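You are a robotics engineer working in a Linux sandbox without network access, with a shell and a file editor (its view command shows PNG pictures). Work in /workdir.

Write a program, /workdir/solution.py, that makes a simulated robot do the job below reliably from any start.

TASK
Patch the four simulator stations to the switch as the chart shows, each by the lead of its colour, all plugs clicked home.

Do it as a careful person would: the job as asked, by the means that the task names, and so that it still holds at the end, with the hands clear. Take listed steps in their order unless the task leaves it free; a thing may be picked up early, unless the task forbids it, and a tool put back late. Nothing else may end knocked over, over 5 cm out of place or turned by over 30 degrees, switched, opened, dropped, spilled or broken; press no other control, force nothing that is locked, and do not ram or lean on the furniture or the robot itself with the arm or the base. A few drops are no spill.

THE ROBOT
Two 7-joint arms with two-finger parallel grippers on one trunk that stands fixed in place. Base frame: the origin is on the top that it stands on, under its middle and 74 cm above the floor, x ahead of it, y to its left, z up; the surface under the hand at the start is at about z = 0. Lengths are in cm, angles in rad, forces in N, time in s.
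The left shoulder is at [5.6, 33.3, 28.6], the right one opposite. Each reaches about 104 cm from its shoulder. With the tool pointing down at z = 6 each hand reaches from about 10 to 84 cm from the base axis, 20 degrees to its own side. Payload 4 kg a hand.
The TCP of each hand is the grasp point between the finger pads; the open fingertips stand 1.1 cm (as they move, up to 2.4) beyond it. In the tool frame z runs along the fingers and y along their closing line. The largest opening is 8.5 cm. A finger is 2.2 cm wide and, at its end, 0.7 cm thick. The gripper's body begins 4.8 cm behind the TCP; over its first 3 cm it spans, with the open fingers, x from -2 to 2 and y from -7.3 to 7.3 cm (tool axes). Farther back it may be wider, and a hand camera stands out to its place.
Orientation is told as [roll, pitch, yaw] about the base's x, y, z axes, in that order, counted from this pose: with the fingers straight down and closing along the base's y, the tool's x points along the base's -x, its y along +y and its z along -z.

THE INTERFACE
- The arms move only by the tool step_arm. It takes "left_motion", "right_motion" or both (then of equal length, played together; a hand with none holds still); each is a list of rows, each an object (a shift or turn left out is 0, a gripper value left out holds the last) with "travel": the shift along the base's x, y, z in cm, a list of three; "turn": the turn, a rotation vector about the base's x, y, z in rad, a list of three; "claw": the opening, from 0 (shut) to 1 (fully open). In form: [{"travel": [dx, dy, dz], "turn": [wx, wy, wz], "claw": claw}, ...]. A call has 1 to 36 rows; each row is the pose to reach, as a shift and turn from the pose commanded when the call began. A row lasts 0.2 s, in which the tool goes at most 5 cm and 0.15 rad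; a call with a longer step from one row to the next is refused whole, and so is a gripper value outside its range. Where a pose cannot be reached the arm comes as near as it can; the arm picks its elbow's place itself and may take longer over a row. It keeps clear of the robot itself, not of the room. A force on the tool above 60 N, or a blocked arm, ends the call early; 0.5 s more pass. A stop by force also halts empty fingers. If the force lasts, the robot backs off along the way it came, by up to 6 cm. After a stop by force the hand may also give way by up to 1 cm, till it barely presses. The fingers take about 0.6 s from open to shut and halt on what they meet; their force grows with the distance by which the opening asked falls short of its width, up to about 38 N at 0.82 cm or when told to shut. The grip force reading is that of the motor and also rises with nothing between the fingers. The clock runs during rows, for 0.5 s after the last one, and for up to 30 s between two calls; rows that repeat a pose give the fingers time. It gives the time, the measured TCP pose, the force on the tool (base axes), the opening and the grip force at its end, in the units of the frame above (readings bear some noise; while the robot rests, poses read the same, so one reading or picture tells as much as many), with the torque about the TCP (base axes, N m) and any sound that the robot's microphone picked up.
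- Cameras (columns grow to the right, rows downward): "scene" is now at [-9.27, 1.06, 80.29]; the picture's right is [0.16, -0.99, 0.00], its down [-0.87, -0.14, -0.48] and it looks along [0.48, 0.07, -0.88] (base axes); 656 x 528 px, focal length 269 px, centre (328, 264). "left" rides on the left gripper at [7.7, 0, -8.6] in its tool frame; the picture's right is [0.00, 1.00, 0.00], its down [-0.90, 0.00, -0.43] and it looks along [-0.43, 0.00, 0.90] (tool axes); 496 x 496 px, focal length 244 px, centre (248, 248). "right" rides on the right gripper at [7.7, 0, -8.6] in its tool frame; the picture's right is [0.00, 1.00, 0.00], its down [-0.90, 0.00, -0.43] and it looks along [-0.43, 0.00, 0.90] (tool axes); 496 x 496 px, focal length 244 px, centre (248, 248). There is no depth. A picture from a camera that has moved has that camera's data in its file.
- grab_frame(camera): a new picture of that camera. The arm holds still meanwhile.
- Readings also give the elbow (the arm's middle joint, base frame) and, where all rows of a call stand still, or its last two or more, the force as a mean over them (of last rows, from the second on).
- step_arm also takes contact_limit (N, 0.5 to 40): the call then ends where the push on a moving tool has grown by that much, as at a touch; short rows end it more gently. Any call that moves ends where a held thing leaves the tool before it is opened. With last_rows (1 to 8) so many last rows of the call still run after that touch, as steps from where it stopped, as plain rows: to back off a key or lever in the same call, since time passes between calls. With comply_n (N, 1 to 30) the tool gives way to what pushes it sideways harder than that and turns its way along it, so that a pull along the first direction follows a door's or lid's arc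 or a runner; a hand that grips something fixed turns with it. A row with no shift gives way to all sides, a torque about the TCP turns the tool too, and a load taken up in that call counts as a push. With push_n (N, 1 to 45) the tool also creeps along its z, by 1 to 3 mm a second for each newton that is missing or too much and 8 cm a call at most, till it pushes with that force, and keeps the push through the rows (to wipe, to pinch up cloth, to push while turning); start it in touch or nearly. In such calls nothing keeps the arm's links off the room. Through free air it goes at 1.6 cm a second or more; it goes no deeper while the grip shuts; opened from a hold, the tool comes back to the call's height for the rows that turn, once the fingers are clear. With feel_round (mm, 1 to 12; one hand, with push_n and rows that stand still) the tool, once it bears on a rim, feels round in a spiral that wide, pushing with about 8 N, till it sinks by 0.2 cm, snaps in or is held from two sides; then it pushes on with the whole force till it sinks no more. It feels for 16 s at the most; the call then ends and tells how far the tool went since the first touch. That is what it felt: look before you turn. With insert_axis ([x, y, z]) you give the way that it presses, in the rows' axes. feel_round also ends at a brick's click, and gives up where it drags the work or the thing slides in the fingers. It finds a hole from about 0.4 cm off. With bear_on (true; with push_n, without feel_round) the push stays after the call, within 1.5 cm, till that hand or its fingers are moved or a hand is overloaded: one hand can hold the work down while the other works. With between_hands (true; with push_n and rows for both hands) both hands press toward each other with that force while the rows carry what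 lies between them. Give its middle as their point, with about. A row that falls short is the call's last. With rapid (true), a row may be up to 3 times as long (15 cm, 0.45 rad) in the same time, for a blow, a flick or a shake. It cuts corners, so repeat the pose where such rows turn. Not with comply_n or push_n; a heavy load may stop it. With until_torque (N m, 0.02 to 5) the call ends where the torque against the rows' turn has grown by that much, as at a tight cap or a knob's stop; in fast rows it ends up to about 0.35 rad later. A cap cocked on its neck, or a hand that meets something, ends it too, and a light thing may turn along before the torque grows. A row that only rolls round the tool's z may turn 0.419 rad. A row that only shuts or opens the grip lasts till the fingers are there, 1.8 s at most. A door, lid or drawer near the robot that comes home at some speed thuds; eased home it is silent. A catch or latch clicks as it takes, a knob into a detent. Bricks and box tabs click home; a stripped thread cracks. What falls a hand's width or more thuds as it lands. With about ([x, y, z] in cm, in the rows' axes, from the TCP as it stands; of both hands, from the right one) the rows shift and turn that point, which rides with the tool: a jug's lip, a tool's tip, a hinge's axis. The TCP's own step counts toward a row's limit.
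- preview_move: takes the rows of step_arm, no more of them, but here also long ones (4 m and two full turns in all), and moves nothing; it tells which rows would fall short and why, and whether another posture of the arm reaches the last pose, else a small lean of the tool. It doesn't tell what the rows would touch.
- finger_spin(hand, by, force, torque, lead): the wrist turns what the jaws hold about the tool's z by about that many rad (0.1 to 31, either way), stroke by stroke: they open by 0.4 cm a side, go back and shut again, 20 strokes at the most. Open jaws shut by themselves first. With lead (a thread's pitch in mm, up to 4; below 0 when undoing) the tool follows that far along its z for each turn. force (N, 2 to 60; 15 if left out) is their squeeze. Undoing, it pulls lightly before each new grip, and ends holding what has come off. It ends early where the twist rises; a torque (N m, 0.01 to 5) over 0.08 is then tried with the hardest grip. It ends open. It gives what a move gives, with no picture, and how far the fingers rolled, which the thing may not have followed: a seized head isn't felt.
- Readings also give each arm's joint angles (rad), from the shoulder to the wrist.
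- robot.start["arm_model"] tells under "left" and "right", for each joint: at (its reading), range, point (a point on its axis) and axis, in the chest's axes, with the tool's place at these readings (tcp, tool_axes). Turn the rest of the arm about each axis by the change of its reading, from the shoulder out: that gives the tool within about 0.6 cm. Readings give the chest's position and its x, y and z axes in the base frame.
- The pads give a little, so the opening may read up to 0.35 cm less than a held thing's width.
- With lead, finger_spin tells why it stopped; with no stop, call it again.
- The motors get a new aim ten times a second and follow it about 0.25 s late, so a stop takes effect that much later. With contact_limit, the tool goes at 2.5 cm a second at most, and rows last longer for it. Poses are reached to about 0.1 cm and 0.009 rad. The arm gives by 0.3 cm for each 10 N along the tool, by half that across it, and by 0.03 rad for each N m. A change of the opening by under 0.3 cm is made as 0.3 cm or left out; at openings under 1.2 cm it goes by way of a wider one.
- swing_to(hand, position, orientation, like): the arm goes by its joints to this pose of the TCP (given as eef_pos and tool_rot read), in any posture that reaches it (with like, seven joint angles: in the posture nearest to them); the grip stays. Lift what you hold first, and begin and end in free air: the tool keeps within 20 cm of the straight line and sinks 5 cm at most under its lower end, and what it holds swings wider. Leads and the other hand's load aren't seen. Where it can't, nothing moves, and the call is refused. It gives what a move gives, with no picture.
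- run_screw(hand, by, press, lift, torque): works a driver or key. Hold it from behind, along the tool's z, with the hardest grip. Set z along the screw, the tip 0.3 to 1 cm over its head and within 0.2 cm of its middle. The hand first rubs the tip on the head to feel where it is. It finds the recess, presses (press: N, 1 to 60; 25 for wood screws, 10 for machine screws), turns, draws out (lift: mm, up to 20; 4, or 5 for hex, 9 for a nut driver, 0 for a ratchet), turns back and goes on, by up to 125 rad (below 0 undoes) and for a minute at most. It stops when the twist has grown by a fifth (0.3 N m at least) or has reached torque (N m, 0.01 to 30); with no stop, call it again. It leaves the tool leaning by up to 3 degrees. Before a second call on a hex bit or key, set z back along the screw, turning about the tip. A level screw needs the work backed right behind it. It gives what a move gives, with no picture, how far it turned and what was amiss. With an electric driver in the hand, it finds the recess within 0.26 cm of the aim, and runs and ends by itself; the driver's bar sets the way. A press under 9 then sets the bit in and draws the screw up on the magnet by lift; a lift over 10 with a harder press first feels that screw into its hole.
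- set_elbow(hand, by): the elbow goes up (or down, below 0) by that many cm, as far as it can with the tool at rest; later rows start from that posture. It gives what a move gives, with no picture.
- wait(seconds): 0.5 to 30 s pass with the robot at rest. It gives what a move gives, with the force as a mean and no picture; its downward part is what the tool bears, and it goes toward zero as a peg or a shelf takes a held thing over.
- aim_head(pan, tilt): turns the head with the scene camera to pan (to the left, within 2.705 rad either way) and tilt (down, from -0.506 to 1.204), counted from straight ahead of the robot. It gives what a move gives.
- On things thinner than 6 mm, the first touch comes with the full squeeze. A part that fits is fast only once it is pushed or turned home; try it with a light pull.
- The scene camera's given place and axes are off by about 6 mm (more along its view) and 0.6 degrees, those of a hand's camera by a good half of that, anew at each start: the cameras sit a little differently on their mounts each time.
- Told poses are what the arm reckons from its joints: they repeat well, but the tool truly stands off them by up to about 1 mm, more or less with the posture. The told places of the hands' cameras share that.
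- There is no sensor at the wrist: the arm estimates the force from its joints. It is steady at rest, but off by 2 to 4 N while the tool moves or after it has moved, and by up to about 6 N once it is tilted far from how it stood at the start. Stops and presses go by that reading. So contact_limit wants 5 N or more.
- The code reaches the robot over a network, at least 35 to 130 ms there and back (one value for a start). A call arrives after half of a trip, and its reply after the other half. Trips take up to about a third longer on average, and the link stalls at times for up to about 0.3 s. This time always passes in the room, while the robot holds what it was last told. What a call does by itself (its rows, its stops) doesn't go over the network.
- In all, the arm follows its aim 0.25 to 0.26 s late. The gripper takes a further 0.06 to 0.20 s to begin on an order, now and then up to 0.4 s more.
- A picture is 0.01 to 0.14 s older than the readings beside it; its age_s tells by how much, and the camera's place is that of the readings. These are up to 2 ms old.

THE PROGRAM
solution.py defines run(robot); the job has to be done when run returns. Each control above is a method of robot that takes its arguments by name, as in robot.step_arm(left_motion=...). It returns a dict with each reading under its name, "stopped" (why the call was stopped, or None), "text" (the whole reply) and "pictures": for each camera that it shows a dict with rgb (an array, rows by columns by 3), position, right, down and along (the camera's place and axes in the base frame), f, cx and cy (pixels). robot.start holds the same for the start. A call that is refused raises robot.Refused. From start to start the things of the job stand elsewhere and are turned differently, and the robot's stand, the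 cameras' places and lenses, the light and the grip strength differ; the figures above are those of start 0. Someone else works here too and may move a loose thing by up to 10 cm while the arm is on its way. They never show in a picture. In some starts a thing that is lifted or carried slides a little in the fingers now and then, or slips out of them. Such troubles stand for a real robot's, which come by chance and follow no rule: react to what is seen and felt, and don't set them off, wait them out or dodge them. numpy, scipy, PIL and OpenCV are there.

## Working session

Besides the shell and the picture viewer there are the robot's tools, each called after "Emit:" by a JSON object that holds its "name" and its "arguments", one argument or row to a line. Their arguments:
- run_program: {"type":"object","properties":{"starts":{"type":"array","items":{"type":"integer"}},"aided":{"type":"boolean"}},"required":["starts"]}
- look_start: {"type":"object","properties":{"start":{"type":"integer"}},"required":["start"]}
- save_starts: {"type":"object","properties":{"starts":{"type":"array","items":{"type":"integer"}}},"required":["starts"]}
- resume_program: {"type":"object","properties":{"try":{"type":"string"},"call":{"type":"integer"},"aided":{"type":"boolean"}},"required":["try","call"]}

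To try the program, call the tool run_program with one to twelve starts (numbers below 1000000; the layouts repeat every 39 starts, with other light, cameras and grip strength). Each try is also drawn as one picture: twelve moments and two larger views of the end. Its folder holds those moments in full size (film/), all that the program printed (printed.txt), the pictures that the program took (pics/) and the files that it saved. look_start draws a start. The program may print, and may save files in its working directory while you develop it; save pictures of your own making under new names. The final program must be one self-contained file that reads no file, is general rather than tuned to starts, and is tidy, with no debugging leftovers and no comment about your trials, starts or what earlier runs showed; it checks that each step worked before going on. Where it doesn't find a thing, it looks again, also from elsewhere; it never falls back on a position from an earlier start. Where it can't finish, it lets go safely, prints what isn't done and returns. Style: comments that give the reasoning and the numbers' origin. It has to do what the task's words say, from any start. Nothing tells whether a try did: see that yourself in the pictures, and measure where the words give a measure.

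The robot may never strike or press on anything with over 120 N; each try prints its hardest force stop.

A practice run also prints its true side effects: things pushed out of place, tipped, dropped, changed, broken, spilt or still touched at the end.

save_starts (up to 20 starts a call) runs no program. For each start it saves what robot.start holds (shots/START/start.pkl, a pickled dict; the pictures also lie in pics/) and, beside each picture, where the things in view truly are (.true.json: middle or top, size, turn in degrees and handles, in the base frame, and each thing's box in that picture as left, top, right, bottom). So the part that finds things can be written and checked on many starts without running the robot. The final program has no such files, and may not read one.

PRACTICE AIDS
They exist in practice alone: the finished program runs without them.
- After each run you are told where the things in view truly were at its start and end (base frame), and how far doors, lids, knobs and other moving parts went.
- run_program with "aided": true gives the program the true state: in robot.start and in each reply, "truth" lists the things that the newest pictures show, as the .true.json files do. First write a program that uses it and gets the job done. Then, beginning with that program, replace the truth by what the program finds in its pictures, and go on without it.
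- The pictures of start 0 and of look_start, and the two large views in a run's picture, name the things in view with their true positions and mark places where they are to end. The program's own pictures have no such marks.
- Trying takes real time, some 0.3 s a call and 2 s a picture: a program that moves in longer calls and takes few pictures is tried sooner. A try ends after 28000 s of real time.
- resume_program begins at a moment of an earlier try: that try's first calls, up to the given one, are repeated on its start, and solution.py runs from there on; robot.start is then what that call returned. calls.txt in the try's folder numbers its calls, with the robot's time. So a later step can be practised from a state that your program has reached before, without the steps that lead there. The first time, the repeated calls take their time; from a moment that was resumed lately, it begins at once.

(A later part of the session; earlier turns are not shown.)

```bash
cd /workdir && cat src/i_job.py
```

```text
# Leeways for fit_plug.  The bench fixes a flat plug's height, roll and pitch, and a tipped one's roll;
# the fingers fix nearly all; a port leaves only the depth free.
FLAT = np.array([2.0, 2.0, 0.05, 0.02, 0.01, 1.0])
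TIPPED = np.array([2.0, 2.0, 2.0, 0.02, 1.0, 1.0])
IN_HAND = np.array([0.3, 0.05, 0.03, 0.02, 0.01, 0.03])
END_ON = IN_HAND * [0.1, 1, 1, 1, 1, 1]                 # from behind, a slide along the plug can't be seen
IN_PORT = np.array([2.0, 0.1, 0.05, 0.01, 0.01, 0.01])
UNLATCHED = 0.5                 # a plug that hasn't clicked stands this much higher in its port
SQUARE_GRIP = 2 * BOOT_HALF[1] + 0.07                   # a wider opening has the boot by its edges
DETOUR_COST = 9.0               # of laying a plug elsewhere before it is plugged in
QUARTER_ROLL = pose([0, 0, 0], turn(np.pi / 2 * X))

Choice = namedtuple("Choice", "cost arm plug route")
Attempt = namedtuple("Attempt", "arm lean place")


def lies_between(port, others):
    return min(others, default=port) < port < max(others, default=port)


class Patcher(Bench):
    """The job: one plug after the other from the bench into its port."""

    def __init__(self, robot):
        super().__init__(robot)
        self.patches = {}           # colour: its two ports; the leads in the order to be patched
        self.last_seen = {}         # colour: where its loose plugs were
        self.felt = {}              # colour: a loose plug's pose, with its wide side as the fingers have felt it
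        self.attempts = []          # the grips tried since a plug last went home or its cord was pulled
        self.pulled_at = []         # where cords have been taken hold of
        self.moves = Counter()      # colour: how often its next plug has been laid elsewhere
        self.held = None            # the held plug's frame in the tool's
        self.handed_over = False    # the last step only passed the work to the other arm

    def able_arms(self):
        return [arm for arm in (self.arm, self.other(self.arm)) if arm.rail is not None]

    def open_ports(self, colour):
        return [port for port in self.patches[colour] if port not in self.filled]

    # ---- finding a lead's plugs

    def is_loose(self, plug):
        """Neither a seated plug nor one of the chart's coloured bars."""
        seated = port_points(self.rail)[list(self.filled)] + BOOT_HALF[0] * Z
        return ((np.linalg.norm(seated - plug[:3, 3], axis=1) > 1.5).all()
                and (plug[:3, 3] - self.chart[:3, 3]) @ self.chart[:3, 2] > 1.2 + 0.1 * plug[2, 3])

    def in_port(self, colour, port, views):
        """The Sighting of a plug that would stand in the port; None if no view shows the place."""
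        return fit_plug(views, colour, shifted(seat_poses(self.arm.rail, port, True)[0], UNLATCHED / 2 * Z), IN_PORT)

    def views_round(self, target):
        """Two views of a place, by the arm at work if it can get there; or none."""
        for arm in self.able_arms():
            views = self.look_at(arm, target)
            if len(views) > 1:
                self.arm = arm
                return views
        return []

    def loose_plugs(self, colour, views):
        fits = [self.in_port(colour, port, views) for port in self.open_ports(colour)]
        fits = [fit for fit in fits if fit and fit.unfilled < 0.15] + find_plugs(views, colour, self.is_open)
        return [fit.pose for fit in fits if self.is_loose(fit.pose)][:len(self.open_ports(colour))]

    def look_for(self, colour):
        """The lead's loose plugs and the views that show them; first where they were, then all round."""
        places = ((-10, -4, 0), (-8, -20, 0), (-8, 14, 0), (3, -14, 3), (3, 6, 3), (-20, -4, 0))
        for target in [self.last_seen[colour], *placed(self.rail, places)]:
            views = self.views_round(target)
            plugs = self.loose_plugs(colour, views)
            if plugs:           # from above, a plug that its cord has tipped looks much like a flat one
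                views += self.look_across(self.arm, plugs[0][:3, 3], unit(np.cross(Z, plugs[0][:3, 0] + 1e-3 * Y)))
                fits = [fit_plug(views, colour, plug) for plug in plugs]
                plugs = [fit.pose if fit and fit.unfilled < 0.25 else plug for fit, plug in zip(fits, plugs)]
                plugs = list(filter(self.is_loose, plugs))
            if plugs:
                self.last_seen[colour] = np.mean([plug[:3, 3] for plug in plugs], 0)
                return [self.settled(colour, plug, showing(views, colour, plug)) for plug in plugs], views
        return [], []

    def was_felt(self, colour, plug):
        """A released plug springs a few cm at most; but its twin lies as near as 4 cm."""
        reach = 1.5 if len(self.open_ports(colour)) == 2 else 6.0
        return colour in self.felt and np.linalg.norm(self.felt[colour][:3, 3] - plug[:3, 3]) < reach

    def as_felt(self, colour, plug):
        """The boot's sides differ by 1 mm, which the fingers tell better than the cameras."""
        if self.was_felt(colour, plug):
            match = np.abs(self.felt[colour][:3, 1:3].T @ plug[:3, 1:3])
            if np.trace(match) < match.sum() / 2:
                return plug @ QUARTER_ROLL
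        return plug

    def settled(self, colour, plug, views):
        """A plug on the bench has its wide or its narrow face down; it lies flat, or tipped by 0.2 onto its nose."""
        if plug[2, 3] > 1.5 or abs(plug[2, 0]) > 0.4:
            return self.as_felt(colour, plug)
        tipped = abs(plug[2, 0]) > 0.09
        nose = plug[:3, 0] if tipped else unit(plug[:3, 0] * [1, 1, 0])
        side, leeway = unit(np.cross(nose, Z)), TIPPED if tipped else FLAT
        faces = [(plug_pose([*plug[:2, 3], plug[2, 3] if tipped else half], nose, top), leeway[order]) for half, top, order in
                 ((BOOT_HALF[2], np.cross(side, nose), [0, 1, 2, 3, 4, 5]), (BOOT_HALF[1], side, [0, 2, 1, 3, 5, 4]))]
        if len(self.open_ports(colour)) == 2 and not self.moves[colour]:
            faces = faces[:1]           # only a cord's twist rolls a plug onto its narrow face
        free = fit_plug(views, colour, plug, rounds=1)
        fits = [fit for guess, leeway in faces for fit in [fit_plug(views, colour, guess, leeway)] if fit]
        # The free fit always matches a little better, as it also fits the pictures' faults.
        if free and fits and min(fit.misfit for fit in fits) < free.misfit + 0.04:
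            plug = min(fits, key=lambda fit: fit.misfit).pose
        return self.as_felt(colour, plug)

    def look_again(self, colour, plug, views):
        """A new picture joins the views; the plug must still be where they have it."""
        view = self.arm.picture()
        if not self.is_open(plug[None, :3, 3], view.camera[:3, 3])[0]:
            return plug
        views.append(view)
        fit = fit_plug(views, colour, plug)
        if fit is None or fit.unfilled > 0.25 or np.linalg.norm(fit.pose[:3, 3] - plug[:3, 3]) > 1.5:
            raise Setback(f"the {colour} plug is not where it was")
        return self.settled(colour, fit.pose, views)

    # ---- choosing what to do with them

    def planner(self, arm):
        return RoutePlanner(self.room(arm, PARKED), arm.joints)

    def reluctance(self, arm, plug, lean=None):
        """The cost of doing again what has failed: the same grip, or any grip on the same plug."""
        return sum(2.5 * (attempt.arm is arm and attempt.lean == lean)
                   + 4.0 * (np.linalg.norm(attempt.place - plug[:3, 3]) < 2) for attempt in self.attempts)

    def hindrance(self, plug, plugs):
        """A plug close before the boxes has to go first, or its own cord would drag it against them."""
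        depth, *depths = [(self.rail[:3, 3] - each[:3, 3]) @ self.rail[:3, 0] for each in [plug, *plugs]]
        return 12.0 * (min(depths) < min(depth, 9.5))

    def port_costs(self, colour):
        """{open port: what speaks against it}.

        A lead's near port should come first: on a way longer than half the cord, the other end
        is dragged along, even round the rail's end.  The cord's twist mostly rolls that end onto
        its side, and then the hand has to lean along the row to plug it in: so the last port
        should not lie between filled ones.
        """
        ports = self.open_ports(colour)
        ways = np.abs(port_points(self.rail)[ports, 1] - self.last_seen[colour][1])
        costs = np.array([0.2 * way + 1.5 * max(way - 22, 0) + 8.0 * lies_between(last, [*self.filled, port])
                          for port, last, way in zip(ports, ports[::-1], ways)])
        return dict(zip(ports, costs - costs.min()))

    def way_to_port(self, colour, plugs, leans=PLUGGING_LEANS, limit=np.inf):
        """The best Choice that takes one of the plugs into a port; or None."""
        options = [(2.5 * (arm is not self.arm) + self.hindrance(plug, plugs) + 0.3 * rank + self.reluctance(arm, plug, lean),
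                    arm, plug, lean) for arm in self.able_arms() for plug in plugs for rank, lean in enumerate(leans)]
        ports, best = self.port_costs(colour), None
        for cost, arm, plug, lean in sorted(options, key=lambda option: option[0]):
            if cost + 2.5 > (best.cost if best else limit):         # no route costs much less than 2.5
                break
            doubt = 0.0 if self.was_felt(colour, plug) or len(ports) == 2 else 2.0
            route = self.planner(arm).to_port(plug, lean, ports, doubt)
            if route and cost + route.cost < (best.cost if best else limit):
                best = Choice(cost + route.cost, arm, plug, route)
        return best

    def free_spots(self, colour, plug, plugs, views):
        """Places and directions to lay a plug down in, the best first.

        A bent cord flings a released plug round, so it should trail straight behind it.
        """
        places = [placed(self.rail, [x, y, BOOT_HALF[2]]) for x in np.arange(-8, -30, -3.5)
                  for y in np.arange(RAIL_RIGHT - 2, RAIL_LEFT + 1, 3.5)]
        places = np.array([place for place in places
                           if place[0] > 12 and all(np.linalg.norm(place - other[:3, 3]) > 4 for other in plugs)])
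        angles = np.arange(16) * np.pi / 8
        spots = plug_pose(places[:, None], np.c_[np.cos(angles), np.sin(angles), 0 * angles], Z).reshape(-1, 4, 4)
        outline = np.array([(x, y, -0.4) for x in np.arange(-3, 3.1, 0.75) for y in np.arange(-2.25, 2.3, 0.75)])
        points = outline @ np.swapaxes(spots[:, :3, :3], 1, 2) + spots[:, None, :3, 3]
        # A cord on the bench shows at the same place in all views; one in the air doesn't.
        bare, seen = False, False
        for view in views:
            others = np.max([image for name, image in view.colours.items() if name != colour], 0) > COLOURED
            sees = view.sample(points, view.unhidden) > 0
            bare |= sees & (view.sample(points, cv2.dilate(np.uint8(others), np.ones((7, 7)))) == 0)
            seen |= sees
        pull = (spots[:, :3, 3] - (plug[:3, 3] - 10 * plug[:3, 0]))[:, :2]
        bend = np.arccos(np.clip((unit(pull) * spots[:, :2, 0]).sum(1), -1, 1))
        shift = np.linalg.norm(spots[:, :2, 3] - plug[:2, 3], axis=1)
        costs = (6.0 * (seen & ~bare).any(1) + 2.0 * (~seen).mean(1) + 5 * bend + 0.15 * shift
                 + 0.5 * np.maximum(10 - np.linalg.norm(pull, axis=1), 0))
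        usable = gap_to_boxes(self.rail, points).min(1) > 2.5                       # off the rail's base plate
        for port in set(self.patches[colour]) & set(self.filled):
            anchor = port_points(self.rail)[port]
            usable &= np.linalg.norm(spots[:, :3, 3] - 4 * spots[:, :3, 0] - anchor, axis=1) < TETHER - 7
        return spots[usable][np.argsort(costs[usable])]

    def way_to_spot(self, colour, plugs, views):
        """A Choice that lays a plug elsewhere, at the cost of taking it to its port from there; or None."""
        choices, hopeless = [], 2 * AWKWARD_COST
        for arm, plug in sorted(product(self.able_arms(), plugs),
                                key=lambda pair: self.reluctance(*pair) + self.hindrance(pair[1], plugs)):
            planner = self.planner(arm)
            leans = sorted(CARRYING_LEANS, key=lambda lean: self.reluctance(arm, plug, lean))
            lifts = list(islice(((lean, *lift) for lean in leans for lift in [planner.lift(plug, lean)] if lift), 3))
            routes = (next(filter(None, (planner.to_spot(frame, chains, lean, spot) for lean, frame, chains in lifts)), None)
                      for spot in self.free_spots(colour, plug, plugs, views)[:150 if lifts else 0])
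            for route in islice(filter(None, routes), 20):
                lying = route.goal @ np.linalg.inv(route.frame) @ plug
                onward = self.way_to_port(colour, [lying], PLUGGING_LEANS[:4] if choices else PLUGGING_LEANS, hopeless)
                choices.append(Choice((onward.cost if onward else hopeless) + self.hindrance(plug, plugs), arm, plug, route))
                if onward and not onward.route.awkward:
                    return choices[-1]
        return min(choices, key=lambda choice: choice.cost, default=None)

    # ---- handling a plug

    def can_carry(self, grasp, route):
        """The robot's own verdict on the way from the grasp to the route's goal."""
        above, goal = raised(grasp, route.frame), grasp_pose(route.goal, route.lean)
        ending = [raised(goal, route.goal), goal] if route.port is None else list(docking_way(goal, route.run_in))
        return self.arm.can_follow([grasp, above] + carry(above, ending[0], route.way) + ending[1:])

    def grip(self, colour, plug, route, views):
        """Come down over the plug, looking twice on the way, and close on it; gives the grip's frame."""
        arm, grasp = self.arm, grasp_pose(route.frame, route.lean)
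        views = showing(views, colour, plug)
        self.park(self.other(arm))
        self.travel(arm, route.posture, raised(grasp, route.frame))
        if not self.can_carry(grasp, route):
            raise Setback(f"the {arm.side} arm can't follow the route for the {colour} plug")
        plug = self.look_again(colour, plug, views)
        arm.move([shifted(grasp_pose(followed(route.frame, plug), route.lean), 2.2 * Z)], contact_limit=SNAG_FORCE)
        frame = followed(route.frame, self.look_again(colour, plug, views))
        grasp = grasp_pose(frame, route.lean)
        if arm.feels_something([shifted(grasp, 1.5 * Z), grasp], 10):
            raise Setback(f"the fingers met something over the {colour} plug")
        too_high = (grasp - frame @ grip_pose(route.lean))[2, 3]
        if too_high > 0.15:             # a rolled hand can go lower as its low finger closes in
            arm.set_opening(1.8)
            arm.move([shifted(grasp, -min(too_high, 0.35) * Z)])
        arm.set_opening(0.0)
        if arm.opening < 0.9:
            raise Setback(f"the fingers missed the {colour} boot")
< truncated lines 248-260 >
...           raise Setback(f"the {colour} plug has slipped")
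        self.held = np.linalg.inv(arm.tool) @ fit.pose

    def note_width(self, colour, frame):
        """The opening tells across which side the plug is held: True for the wide one."""
        wide_grip = self.arm.opening > BOOT_HALF[1] + BOOT_HALF[2]
        self.felt[colour] = frame if wide_grip else frame @ QUARTER_ROLL
        return wide_grip

    def lay_down(self, colour, frame, route):
        arm, goal = self.arm, off_bench(route.goal @ np.linalg.inv(self.held))
        above = raised(arm.tool, frame)
        arm.move([above] + carry(above, raised(goal, route.goal), route.way), contact_limit=SNAG_FORCE)
        if arm.opening < 0.9:
            raise Setback(f"the {colour} plug has slipped")
        arm.feels_something([goal], 8)
        self.note_width(colour, route.goal)
        self.held, self.last_seen[colour] = None, route.goal[:3, 3]
        self.let_go()

    def onward_route(self, colour, frame, route):
        """The route is planned anew for the plug as it is held."""
        arm = self.arm
        if arm.opening > SQUARE_GRIP:       # the bench may keep a plug from turning flat between the fingers
            arm.move([shifted(arm.tool, Z)], contact_limit=SNAG_FORCE)
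            frame = arm.tool @ self.held
        if not 2 * BOOT_HALF[2] - 0.12 < arm.opening < SQUARE_GRIP:
            raise Setback(f"the fingers closed to {arm.opening:.2f} cm, not squarely on the {colour} boot")
        wide_grip, costs = self.note_width(colour, frame), self.port_costs(colour)
        for port in [route.port] + [port for port in costs if port != route.port and costs[port] < 7]:
            onward = self.planner(arm).onward(arm.tool, frame, route.lean, port, wide_grip)
            if onward and onward.awkward <= route.awkward and self.can_carry(arm.tool, onward):
                return onward
        raise Setback(f"as it is held, the {colour} plug can't reach a port")

    def push_from_behind(self, colour, route, latches):
        """For a plug that stands in its port but slides in the fingers: they close on its cord and bear on the boot."""
        arm, self.held, self.last_seen[colour] = self.arm, None, route.goal[:3, 3]
        arm.set_opening(GRIP_OPENING)
        tool = route.goal @ grip_pose(route.lean)
        corner = placed(tool, [np.sign(route.lean) * FINGER_HALF_WIDTH, 0, FINGER_REACH])
        arm.move([shifted(arm.tool, 1.5 * Z)], contact_limit=SNAG_FORCE)
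        arm.move([shifted(tool, route.goal[:3, 3] + (BOOT_HALF[0] + UNLATCHED + 0.4) * Z - corner)], contact_limit=SNAG_FORCE)
        arm.set_opening(0.0)
        arm.press_down(latches)

    def push_home(self, colour, route):
        """Feel for the port and push till the latch clicks."""
        arm, latches = self.arm, self.arm.latches
        self.check_hold(colour)
        arm.move([docking_way(route.goal @ np.linalg.inv(self.held), route.run_in)[1]], contact_limit=SNAG_FORCE)
        # Feeling, the hand turns with the torque on it; so it only pushes gently then, as far as the latch.
        arm.play([{"travel": [0, 0, 0]}] * 5, push_n=10, feel_round=4, insert_axis=[0, 0, -1])
        if arm.latches > latches:
            return
        # A plug that tips over on the rim also sinks, but goes aside by more; it must not be forced.
        self.check_hold(colour)
        *aside, height = (arm.tool @ self.held - route.goal)[:3, 3]
        if height + 0.7 * np.hypot(*aside) > NOSE_LENGTH - 0.25:
            arm.move([shifted(arm.tool, 0.7 * Z)], contact_limit=SNAG_FORCE)
            raise Setback(f"the {colour} plug has missed its port")
        arm.press_down(latches)
        if arm.latches <= latches and arm.is_held_sideways():
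            self.push_from_behind(colour, route, latches)
        if arm.latches <= latches:
            raise Setback(f"the {colour} plug did not click home")

    def plug_in(self, colour, frame, route):
        arm, route = self.arm, self.onward_route(colour, frame, route)
        arm.move([raised(arm.tool, frame)], contact_limit=SNAG_FORCE)
        self.check_hold(colour)
        front = docking_way(route.goal @ np.linalg.inv(self.held), route.run_in)[0]
        arm.move(carry(arm.tool, front, route.way), contact_limit=SNAG_FORCE)
        self.push_home(colour, route)
        self.filled[route.port], self.held = colour, None
        del self.felt[colour]
        arm.set_opening(GRIP_OPENING)
        self.back_away(arm, [-DRAW_BACK * arm.tool[:3, 2], DRAW_BACK * Z])
        self.withdraw(arm, upward=not leans_forward(route.goal))

    def let_go(self):
        """Take a held plug back the way it came, open, and withdraw."""
        arm, held, self.held = self.arm, self.held, None
        try:
            if held is not None and arm.opening > 0.9 and len(arm.trail) > 1:
                start, *rest = arm.trail
                way_back = [tool for tool in rest[::-1] if tool[2, 3] > start[2, 3] + 1.2]
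                if not arm.feels_something(way_back + [shifted(start, 1.2 * Z)], SNAG_FORCE + 5):
                    arm.feels_something([start], 8)
        except Setback as setback:
            print(setback)
        try:
            arm.set_opening(GRIP_OPENING)
            if arm.tool[2, 3] < 5:
                self.back_away(arm, [3.5 * Z, -4 * arm.tool[:3, 2], 2 * Z])
            self.withdraw(arm)
        except Setback as setback:
            print(setback)

    # ---- freeing a plug that the fingers can't get at

    def cord_holds(self, colour, views):
        """Frames like a plug's for taking hold of a lead's cord; the best are near its loose end and clear of other cords."""
        end, ports = self.last_seen[colour], port_points(self.rail)
        grid = np.stack(np.mgrid[-16:10:0.35, -26:26:0.35, 0.2:18:0.35], -1) + end * [1, 1, 0]
        points = {name: cord_points(views, name, grid.reshape(len(grid), -1, 3), self.is_open) for name in self.patches}
        pieces = cord_pieces(points.pop(colour))
        others, holds = np.vstack([*points.values(), ports]), []
        for middle, along in pieces:
            # The chart's coloured bars also look like cords.
            if abs(along[2]) < 0.6 and (middle - self.chart[:3, 3]) @ self.chart[:3, 2] > 5:
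                top = unit(Z - along[2] * along)
                crowded = np.linalg.norm(others[:, None] - middle - np.arange(5)[:, None] * Z, axis=2).min() < 2.2
                tried = sum(np.linalg.norm(middle - place) < 3 for place in self.pulled_at)
                cost = np.linalg.norm(middle - end) + 2 * middle[2] + 15 * (crowded + tried)
                holds += [(cost, plug_pose(middle - 2 * top, nose, top)) for nose in (along, -along)]    # deep between the pads
        return [hold for _, hold in sorted(holds, key=lambda item: item[0])]

    def pull_cord(self, colour):
        """Draw the lead's loose end into the open: its cord runs through the fingers as they slide toward the robot."""
        end, self.attempts = self.last_seen[colour], []
        views = [view for aside in (-7, 7) for view in self.views_round(end + aside * Y + 3 * Z)]
        views += self.look_across(self.arm, end + 3 * Z - 2 * X, X)
        for hold, arm, lean in product(self.cord_holds(colour, views), self.able_arms(), CARRYING_LEANS[:3]):
            pull = self.planner(arm).pull(hold, lean, end[1])
            if pull:
                break
        else:
            raise Setback(f"neither arm can take the {colour} plug or its cord")
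        self.arm, (posture, (above, grasp, *way)) = arm, pull
        self.pulled_at.append(hold[:3, 3])
        self.park(self.other(arm))
        self.travel(arm, posture, above)
        arm.feels_something([grasp], 10)
        arm.set_opening(0.0)
        if arm.opening < CORD_RADIUS:
            raise Setback(f"the fingers missed the {colour} cord")
        arm.set_opening(1.0)            # too narrow for a boot
        arm.feels_something(way, TUG_FORCE)
        self.last_seen[colour] = (arm.tool[:3, 3] + 2 * end) / 3 * [1, 1, 0]
        self.let_go()

    # ---- the whole job

    def choose(self, colour, plugs, views):
        """The best Choice: straight to a port, or by way of another spot; or None."""
        choice = self.way_to_port(colour, plugs)
        detour = DETOUR_COST * (1 + 0.5 * self.moves[colour])
        if choice is None or choice.cost > detour + 5:
            other = self.way_to_spot(colour, plugs, views)
            if other and (choice is None or other.cost + detour < choice.cost):
                return other
        return choice

    def advance(self, colour):
        """One step nearer: a plug goes into a port, or to a better place, or the other arm takes over."""
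        plugs, views = self.look_for(colour)
        hopeful = [plug for plug in plugs
                   if sum(np.linalg.norm(attempt.place - plug[:3, 3]) < 3 for attempt in self.attempts) < 4]
        choice = self.choose(colour, plugs, views) if hopeful else None
        if choice is None:
            self.pull_cord(colour)
            return
        _, arm, plug, route = choice
        # The arm that grips should have seen the plug itself, as its own errors then cancel; it gets one chance.
        self.handed_over, self.arm = arm is not self.arm and not self.handed_over, arm
        if self.handed_over:
            return
        self.attempts.append(Attempt(arm, route.lean, plug[:3, 3]))
        frame = self.grip(colour, plug, route, views)
        if route.port is None:
            self.lay_down(colour, frame, route)
            self.moves[colour] += 1
        else:
            self.plug_in(colour, frame, route)
            self.attempts, self.moves[colour] = [], 0

    def latch_is_missing(self):
        return sum(arm.latches for arm in self.arms) < len(self.filled)

    def reopen(self, port):
        colour = self.filled.pop(port)
        self.last_seen[colour] = port_points(self.rail)[port] * [1, 1, 0] - 8 * X
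        print(f"the {colour} plug has come out of its port")

    def inspect(self):
        """A tug on a cord can unlatch its plug: every filled port is looked at, and reopened if need be."""
        heights, groups = {}, (range(SWITCH_PORTS), range(SWITCH_PORTS, len(PORT_OFFSETS)))
        for ports in sorted(groups, key=lambda ports: abs(port_points(self.rail)[ports, 1].mean() - self.arm.tool[1, 3])):
            middle, ports = port_points(self.rail)[ports].mean(0), set(ports) & set(self.filled)
            for arm in self.able_arms() if ports else ():
                views = self.look_at(arm, middle) + self.look_across(arm, middle, X)
                if views:
                    self.arm = arm
                    break
            for port in ports:
                colour, seat = self.filled[port], seat_poses(self.arm.rail, port, True)[0]
                # Other cords may hide a plug in one view; an empty port lacks the colour in all.
                shares = [unfilled_share(view, colour, seat) for view in views]
                if min((share for share in shares if share is not None), default=0) > 0.5:
                    self.reopen(port)
                elif showing(views, colour, seat):
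                    heights[port] = self.in_port(colour, port, showing(views, colour, seat)).pose[2, 3]
        if self.latch_is_missing() and heights:         # then a plug still stands in its port, a little higher
            self.reopen(max(heights, key=heights.get))

    def arrange(self, patches, views):
        """The order of the leads.

        A lead that lies on another goes before it, or it would be dragged along.  Each lead
        should keep one port outside the filled ones (see port_costs).  For the rest, the leads
        nearest the boxes go first, before other leads' arches hang over them.
        """
        grid = plane_grid(self.rail, (-30, -4), (-50, 45), 10, CORD_RADIUS)
        for colour in patches:
            seen = sum(view.sample(grid, view.colours[colour]) > COLOURED for view in views) + 1e-6
            self.last_seen[colour] = np.average(grid.reshape(-1, 3), 0, seen.ravel())
        on_top = lying_on(views, grid)

        def cost(order):
            buried = sum(on_top[later, earlier] > on_top[earlier, later] + 1 for earlier, later in combinations(order, 2))
            enclosed = sum(all(lies_between(port, [other for earlier in order[:i] for other in patches[earlier]])
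                               for port in patches[colour]) for i, colour in enumerate(order))
            return buried, enclosed, sum(i * self.last_seen[colour][0] for i, colour in enumerate(order))

        return {colour: patches[colour] for colour in min(permutations(patches), key=cost)}

    def measure(self):
        """Each arm measures the ports while they are still open; the first that can also reads the chart."""
        self.find_rail()
        for arm in self.arms:
            arm.set_opening(GRIP_OPENING)
        middle, views, patches = port_points(self.rail).mean(0), [], None
        for arm in sorted(self.arms, key=lambda arm: np.linalg.norm(arm.linkage.points[1] - middle)):
            try:
                own_views, self.arm = self.survey(arm), arm
                views += own_views
                patches = patches or self.study_chart(arm, own_views)
            except Setback as setback:
                print(setback)
        if not patches:
            raise Setback("the chart has not been read")
        for y in (-20, 18):
            views += self.views_round(placed(self.rail, [-11, y, 0]))
        self.patches = self.arrange(patches, views)

    def patch_all(self):
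        self.measure()
        steps, inspected = Counter(), False
        for _ in range(100):
            # A lead that gives trouble waits while the others have their turn.
            colour = min(filter(self.open_ports, self.patches), key=lambda name: steps[name] // 20, default=None)
            if colour is None and inspected:
                return
            try:
                if (colour is None or self.latch_is_missing()) and not inspected:
                    self.inspect()
                    inspected = True
                else:
                    steps[colour], inspected = steps[colour] + 1, False
                    self.advance(colour)
            except Setback as setback:
                print(setback)
                self.let_go()

    def stand_clear(self):
        for arm in (self.arm, self.other(self.arm)):
            try:
                self.park(arm)
            except Setback as setback:
                print(setback)


def run(robot):
    patcher = Patcher(robot)
    try:
        patcher.patch_all()
    except Setback as setback:
        print(f"Not done: no lead is patched, as {setback}.")
    if patcher.rail is not None:
        patcher.stand_clear()
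    for colour in patcher.patches:
        if patcher.open_ports(colour):
            print(f"Not done: {len(patcher.open_ports(colour))} of the {colour} lead's plugs are not in their ports.")
```

```bash
cd /workdir && sed -n 244,264p src/i_job.py && cat src/d_arm.py
```

```text
            arm.move([shifted(grasp, -min(too_high, 0.35) * Z)])
        arm.set_opening(0.0)
        if arm.opening < 0.9:
            raise Setback(f"the fingers missed the {colour} boot")
        # The fingers have centred the plug and turned it parallel to them.
        held = np.linalg.inv(arm.tool) @ frame
        nose = unit(held[:3, 0] * [1, 0, 1])
        self.held = plug_pose(held[:3, 3] * [1, 0, 1], nose, np.cross(nose, Y * np.sign(held[1, 1])))
        arm.trail = [arm.tool]
        return arm.tool @ self.held

    def check_hold(self, colour):
        """See the plug in the fingers, and follow it if it has slid a little."""
        arm, end_on = self.arm, unit(self.held[:3, 3] - CAMERA_IN_TOOL) @ self.held[:3, 0] > 0.8
        fit = arm.opening > 1.0 and fit_plug([arm.picture()], colour, arm.tool @ self.held, END_ON if end_on else IN_HAND)
        if not fit or fit.misfit > 0.45 or fit.unfilled > 0.32:
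            raise Setback(f"the {colour} plug has slipped")
        self.held = np.linalg.inv(arm.tool) @ fit.pose

    def note_width(self, colour, frame):
        """The opening tells across which side the plug is held: True for the wide one."""

# ---------------------------------------------------------------- driving an arm

CAMERA_IN_TOOL = np.array([7.7, 0.0, -8.6])
PARKED = np.array([-1.6, 0.45, -1.0, 1.5, 0.4, 1.4, 2.3])   # elbow out, hand high beside the rail
SNAG_FORCE = 15                 # well over the force reading's drift, and harmless to a cord
TUG_FORCE = 11                  # a cord pulled harder than this can unlatch its plug


class View:
    """A picture and the pose of its camera; a hand's picture also knows the hand's pose and opening."""

    def __init__(self, picture, mount=np.eye(4), tool=None, opening=None):
        axes = np.c_[picture["right"], picture["down"], picture["along"]]
        self.rgb = np.ascontiguousarray(picture["rgb"], np.uint8)
        self.told = pose(picture["position"], Rotation.from_matrix(axes).as_matrix())
        self.camera = self.told @ mount
        self.focal = picture["f"]
        self.centre = np.array([picture["cx"], picture["cy"]]) - 0.5
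        self.tool, self.opening = tool, opening

    def project(self, points, camera=None):
        camera = self.camera if camera is None else camera
        local = (points - camera[:3, 3]) @ camera[:3, :3]
        return self.centre + self.focal * local[..., :2] / np.maximum(local[..., 2:], 0.1)

    def rays(self, pixels):
        local = (np.asarray(pixels) - self.centre) / self.focal
        return unit(local @ self.camera[:3, :2].T + self.camera[:3, 2])

    def at_height(self, pixels, z):
        rays = self.rays(pixels)
        return self.camera[:3, 3] + rays * (z - self.camera[2, 3]) / np.minimum(rays[..., 2:], -1e-3)

    def scale_at(self, point):
        """Pixels to the cm."""
        return self.focal / max((point - self.camera[:3, 3]) @ self.camera[:3, 2], 0.1)

    def sample(self, points, image=None):
        """The picture's values at a grid of points; 0 outside it."""
        pixels = np.clip(self.project(points), -9, 2000).astype(np.float32)
        return cv2.remap(self.rgb if image is None else image, pixels[..., 0], pixels[..., 1], cv2.INTER_LINEAR)

    @cached_property
    def colours(self):
        return colour_strengths(self.rgb)

    @cached_property
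    def unhidden(self):
        """1 where the camera's own hand can't be in the way."""
        mask = np.ones(self.rgb.shape[:2], np.uint8)
        if self.tool is not None:
            gap = self.opening / 2
            tip = FINGER_REACH - 1.3 * (self.opening / FULL_OPENING) ** 2
            # Finger, its joint, the links and the palm, as boxes (low and high corner) in the tool's frame.
            boxes = [((-1.2, gap, -2.5), (1.2, gap + 1.2, tip + 0.1)),
                     ((-1.4, gap + 0.1, -4.0), (1.5, gap + 3.2, tip - 4.1)),
                     ((-2.0, 0.6, -8.0), (2.0, 7.3, tip - 6.0))]
            for low, high in boxes + [((-2.2, -2.0, -8.0), (2.2, 2.0, -5.5))]:
                for side in (1, -1):
                    corners = np.array(list(product(*zip(low, high)))) * [1, side, 1]
                    pixels = self.project(placed(self.tool, corners))
                    cv2.fillConvexPoly(mask, cv2.convexHull(np.clip(pixels, -3000, 3000).astype(np.int32)), 0)
        return mask


class Arm:
    """One arm: its latest readings and its moves."""

    def __init__(self, robot, side):
        self.robot, self.side = robot, side
        self.linkage = Linkage(robot.start["arm_model"][side], np.array(robot.start["chest position"]))
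        self.mount = np.eye(4)      # the camera's true pose in the frame of its told one
        self.rail = None            # the rail as this arm has measured it
        self.parked = False
        self.trail = []             # the poses that its rows have passed
        self.latches = 0            # snaps heard during its calls, less pops: a latch takes with one and lets go with the other
        self.read(robot.start)

    def read(self, reply):
        axes = Rotation.from_euler("xyz", reply[self.side + "_tool_rot"]).as_matrix() @ TOOL_DOWN
        self.tool = pose(reply[self.side + "_eef_pos"], axes)
        self.joints = np.array(reply[self.side + "_joint angles"])
        self.opening = reply[self.side + "_gripper_width"]
        self.force = np.array(reply[self.side + "_force"])
        return self.listen(reply)

    def listen(self, reply):
        self.latches += sum(line.count("snap") - line.count("pop")
                            for line in reply["text"].splitlines() if line.startswith("heard"))
        return reply

    def play(self, rows, **options):
        try:
            return self.read(self.robot.step_arm(**{self.side + "_motion": rows}, **options))
        except self.robot.Refused as refusal:
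            raise Setback(f"a move was refused: {refusal}") from None

    def rows_through(self, waypoints, pace):
        """Poses for successive rows, gathering and losing speed gently.

        A row goes up to 3.2 cm and 0.12 rad.  No joint turns by over 0.17 rad in one:
        at about 0.21 it lags, and the elbow leaves the way that was checked.
        """
        way, lengths, q = [self.tool], [], self.joints[None]
        for start, end in zip([self.tool, *waypoints], waypoints):
            count = steps_between(start, end, 3.2, 0.12)
            for k in range(1, count + 1):
                last, goal = way[-1], blend(start, end, k / count)
                change = self.linkage.step(q, goal, 1e-3)[0] - self.linkage.step(q, last, 1e-3)[0]
                q = q + self.linkage.step(q, goal, 1e-3)[0]
                way.append(goal)
                lengths.append(max(np.linalg.norm(goal[:3, 3] - last[:3, 3]) / 3.2, np.abs(change).max() / 0.17,
                                   np.linalg.norm(turn_between(last, goal)) / 0.12, 1e-6))
        marks = np.r_[0, np.cumsum(lengths)]
        count = int(np.ceil(marks[-1] / pace)) + (2 if marks[-1] > 0.3 * pace else 0)
        speeds = np.minimum(np.minimum(np.arange(count) + 1, count - np.arange(count)), 3)
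        poses = []
        for done in np.cumsum(speeds) / speeds.sum() * marks[-1]:
            leg = min(np.searchsorted(marks, done) - 1, len(lengths) - 1)
            poses.append(blend(way[leg], way[leg + 1], (done - marks[leg]) / lengths[leg]))
        return np.array(poses)

    def rows_to(self, poses):
        return [{"travel": list(p[:3, 3] - self.tool[:3, 3]), "turn": list(turn_between(self.tool, p))} for p in poses]

    def can_follow(self, waypoints):
        """The robot's own verdict on a way."""
        try:
            return "fall short" not in self.robot.preview_move(**{self.side + "_motion": self.rows_to(waypoints)})["text"]
        except self.robot.Refused:
            return False

    def move(self, waypoints, pace=1.0, **options):
        """Straight ways through the waypoints.  Raises Touch where a contact_limit ends the move."""
        self.parked = False
        poses, opening = self.rows_through(waypoints, pace), self.opening
        while len(poses):
            part = poses[:24]                           # under half a turn a call
            stopped = self.play(self.rows_to(part), **options)["stopped"]
            misses = (np.linalg.norm(part[:, :3, 3] - self.tool[:3, 3], axis=1)
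                      + 10 * np.linalg.norm(turn_between(part, self.tool), axis=1))
            done = misses.argmin() + 1 if stopped else len(part)
            self.trail += list(poses[:done])
            poses = poses[done:]
            if stopped and "left the tool" in stopped and self.opening > opening - 0.1:
                continue                                # the fingers still hold: it was a cord that they had brushed
            if stopped:
                raise (Touch if "as was asked" in stopped else Setback)(f"the {self.side} arm was {stopped}")
            if not self.is_at(part[-1], 0.8, 0.08):
                raise Setback(f"the {self.side} arm fell short of its way")

    def feels_something(self, waypoints, force, pace=1.0):
        """Move till the end, or till the force has grown by so much; tells which."""
        try:
            self.move(waypoints, pace, contact_limit=force)
        except Touch:
            return True
        return False

    def press_down(self, latches):
        """Push straight down till more than so many latches have taken, with 45 N at most; then ease off.

        The arm gives like a spring of 15 to 30 N a cm, and rows count from the
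        pose asked: so it goes in short steps, and takes back what it didn't sink.
        """
        height, step = self.tool[2, 3], 0.25
        for _ in range(20):
            if self.latches > latches or self.force[2] > 45:
                break
            stopped = self.play([{"travel": [0, 0, -step]}] * 2)["stopped"]
            height = self.tool[2, 3] if stopped else height - step
        self.play([{"travel": [0, 0, self.tool[2, 3] - height]}] * 2)

    def is_held_sideways(self):
        """The tool follows nearly all of a small sideways wiggle, unless what it holds stands in a hole."""
        stroke, relief, ends = 0.8 * self.tool[:3, 1], np.clip(self.force[2] / 20, 0, 0.5) * Z, []
        for travel in (relief + stroke / 2, -stroke, stroke / 2):
            self.play([{"travel": list(travel)}] * 2)
            ends.append(self.tool[:3, 3])
        return (ends[0] - ends[1]) @ stroke < 0.45 * stroke @ stroke

    def is_at(self, goal, distance, angle):
        return (np.linalg.norm(goal[:3, 3] - self.tool[:3, 3]) < distance
                and np.linalg.norm(turn_between(self.tool, goal)) < angle)

    def set_opening(self, opening):
        self.play([{"claw": opening / FULL_OPENING}])

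    def swing(self, postures, goal=None):
        """By the joints through the postures, in pieces short enough to stay on the way that was checked.

        Tells whether the robot has made all the pieces; it may know of no way for one.
        """
        self.parked = False
        start = self.joints
        for i, posture in enumerate(postures):
            count = int(np.abs(posture - start)[:6].max() / 1.0) + 1
            for k in range(1, count + 1):
                like = start + (posture - start) * k / count
                last = goal is not None and i == len(postures) - 1 and k == count
                target = goal if last else self.linkage.forward(like[None])[0][0]
                angles = Rotation.from_matrix(target[:3, :3] @ TOOL_DOWN).as_euler("xyz")
                try:
                    reply = self.read(self.robot.swing_to(hand=self.side, position=list(target[:3, 3]),
                                                          orientation=list(angles), like=list(like)))
                except self.robot.Refused:
                    return False
                if reply["stopped"]:
                    raise Setback(f"the {self.side} arm was stopped: {reply['stopped']}")
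            start = posture
        return True

    def picture(self):
        reply = self.listen(self.robot.grab_frame(camera=self.side))
        return View(reply["pictures"][self.side], self.mount, self.tool, self.opening)


def eye_of(tools):
    return tools[..., :3, :3] @ CAMERA_IN_TOOL + tools[..., :3, 3]


def viewing_pose(target, distance, heading, tilt=(0.0, 0.0)):
    """A tool pose whose camera has the target 14 degrees off the fingers' line, where they never hide it."""
    axes = turn(np.r_[tilt, 0.0]) @ turn(heading * Z) @ TOOL_DOWN
    return pose(target - axes @ (CAMERA_IN_TOOL + distance * np.array([-0.24, 0.0, 0.97])), axes)
```

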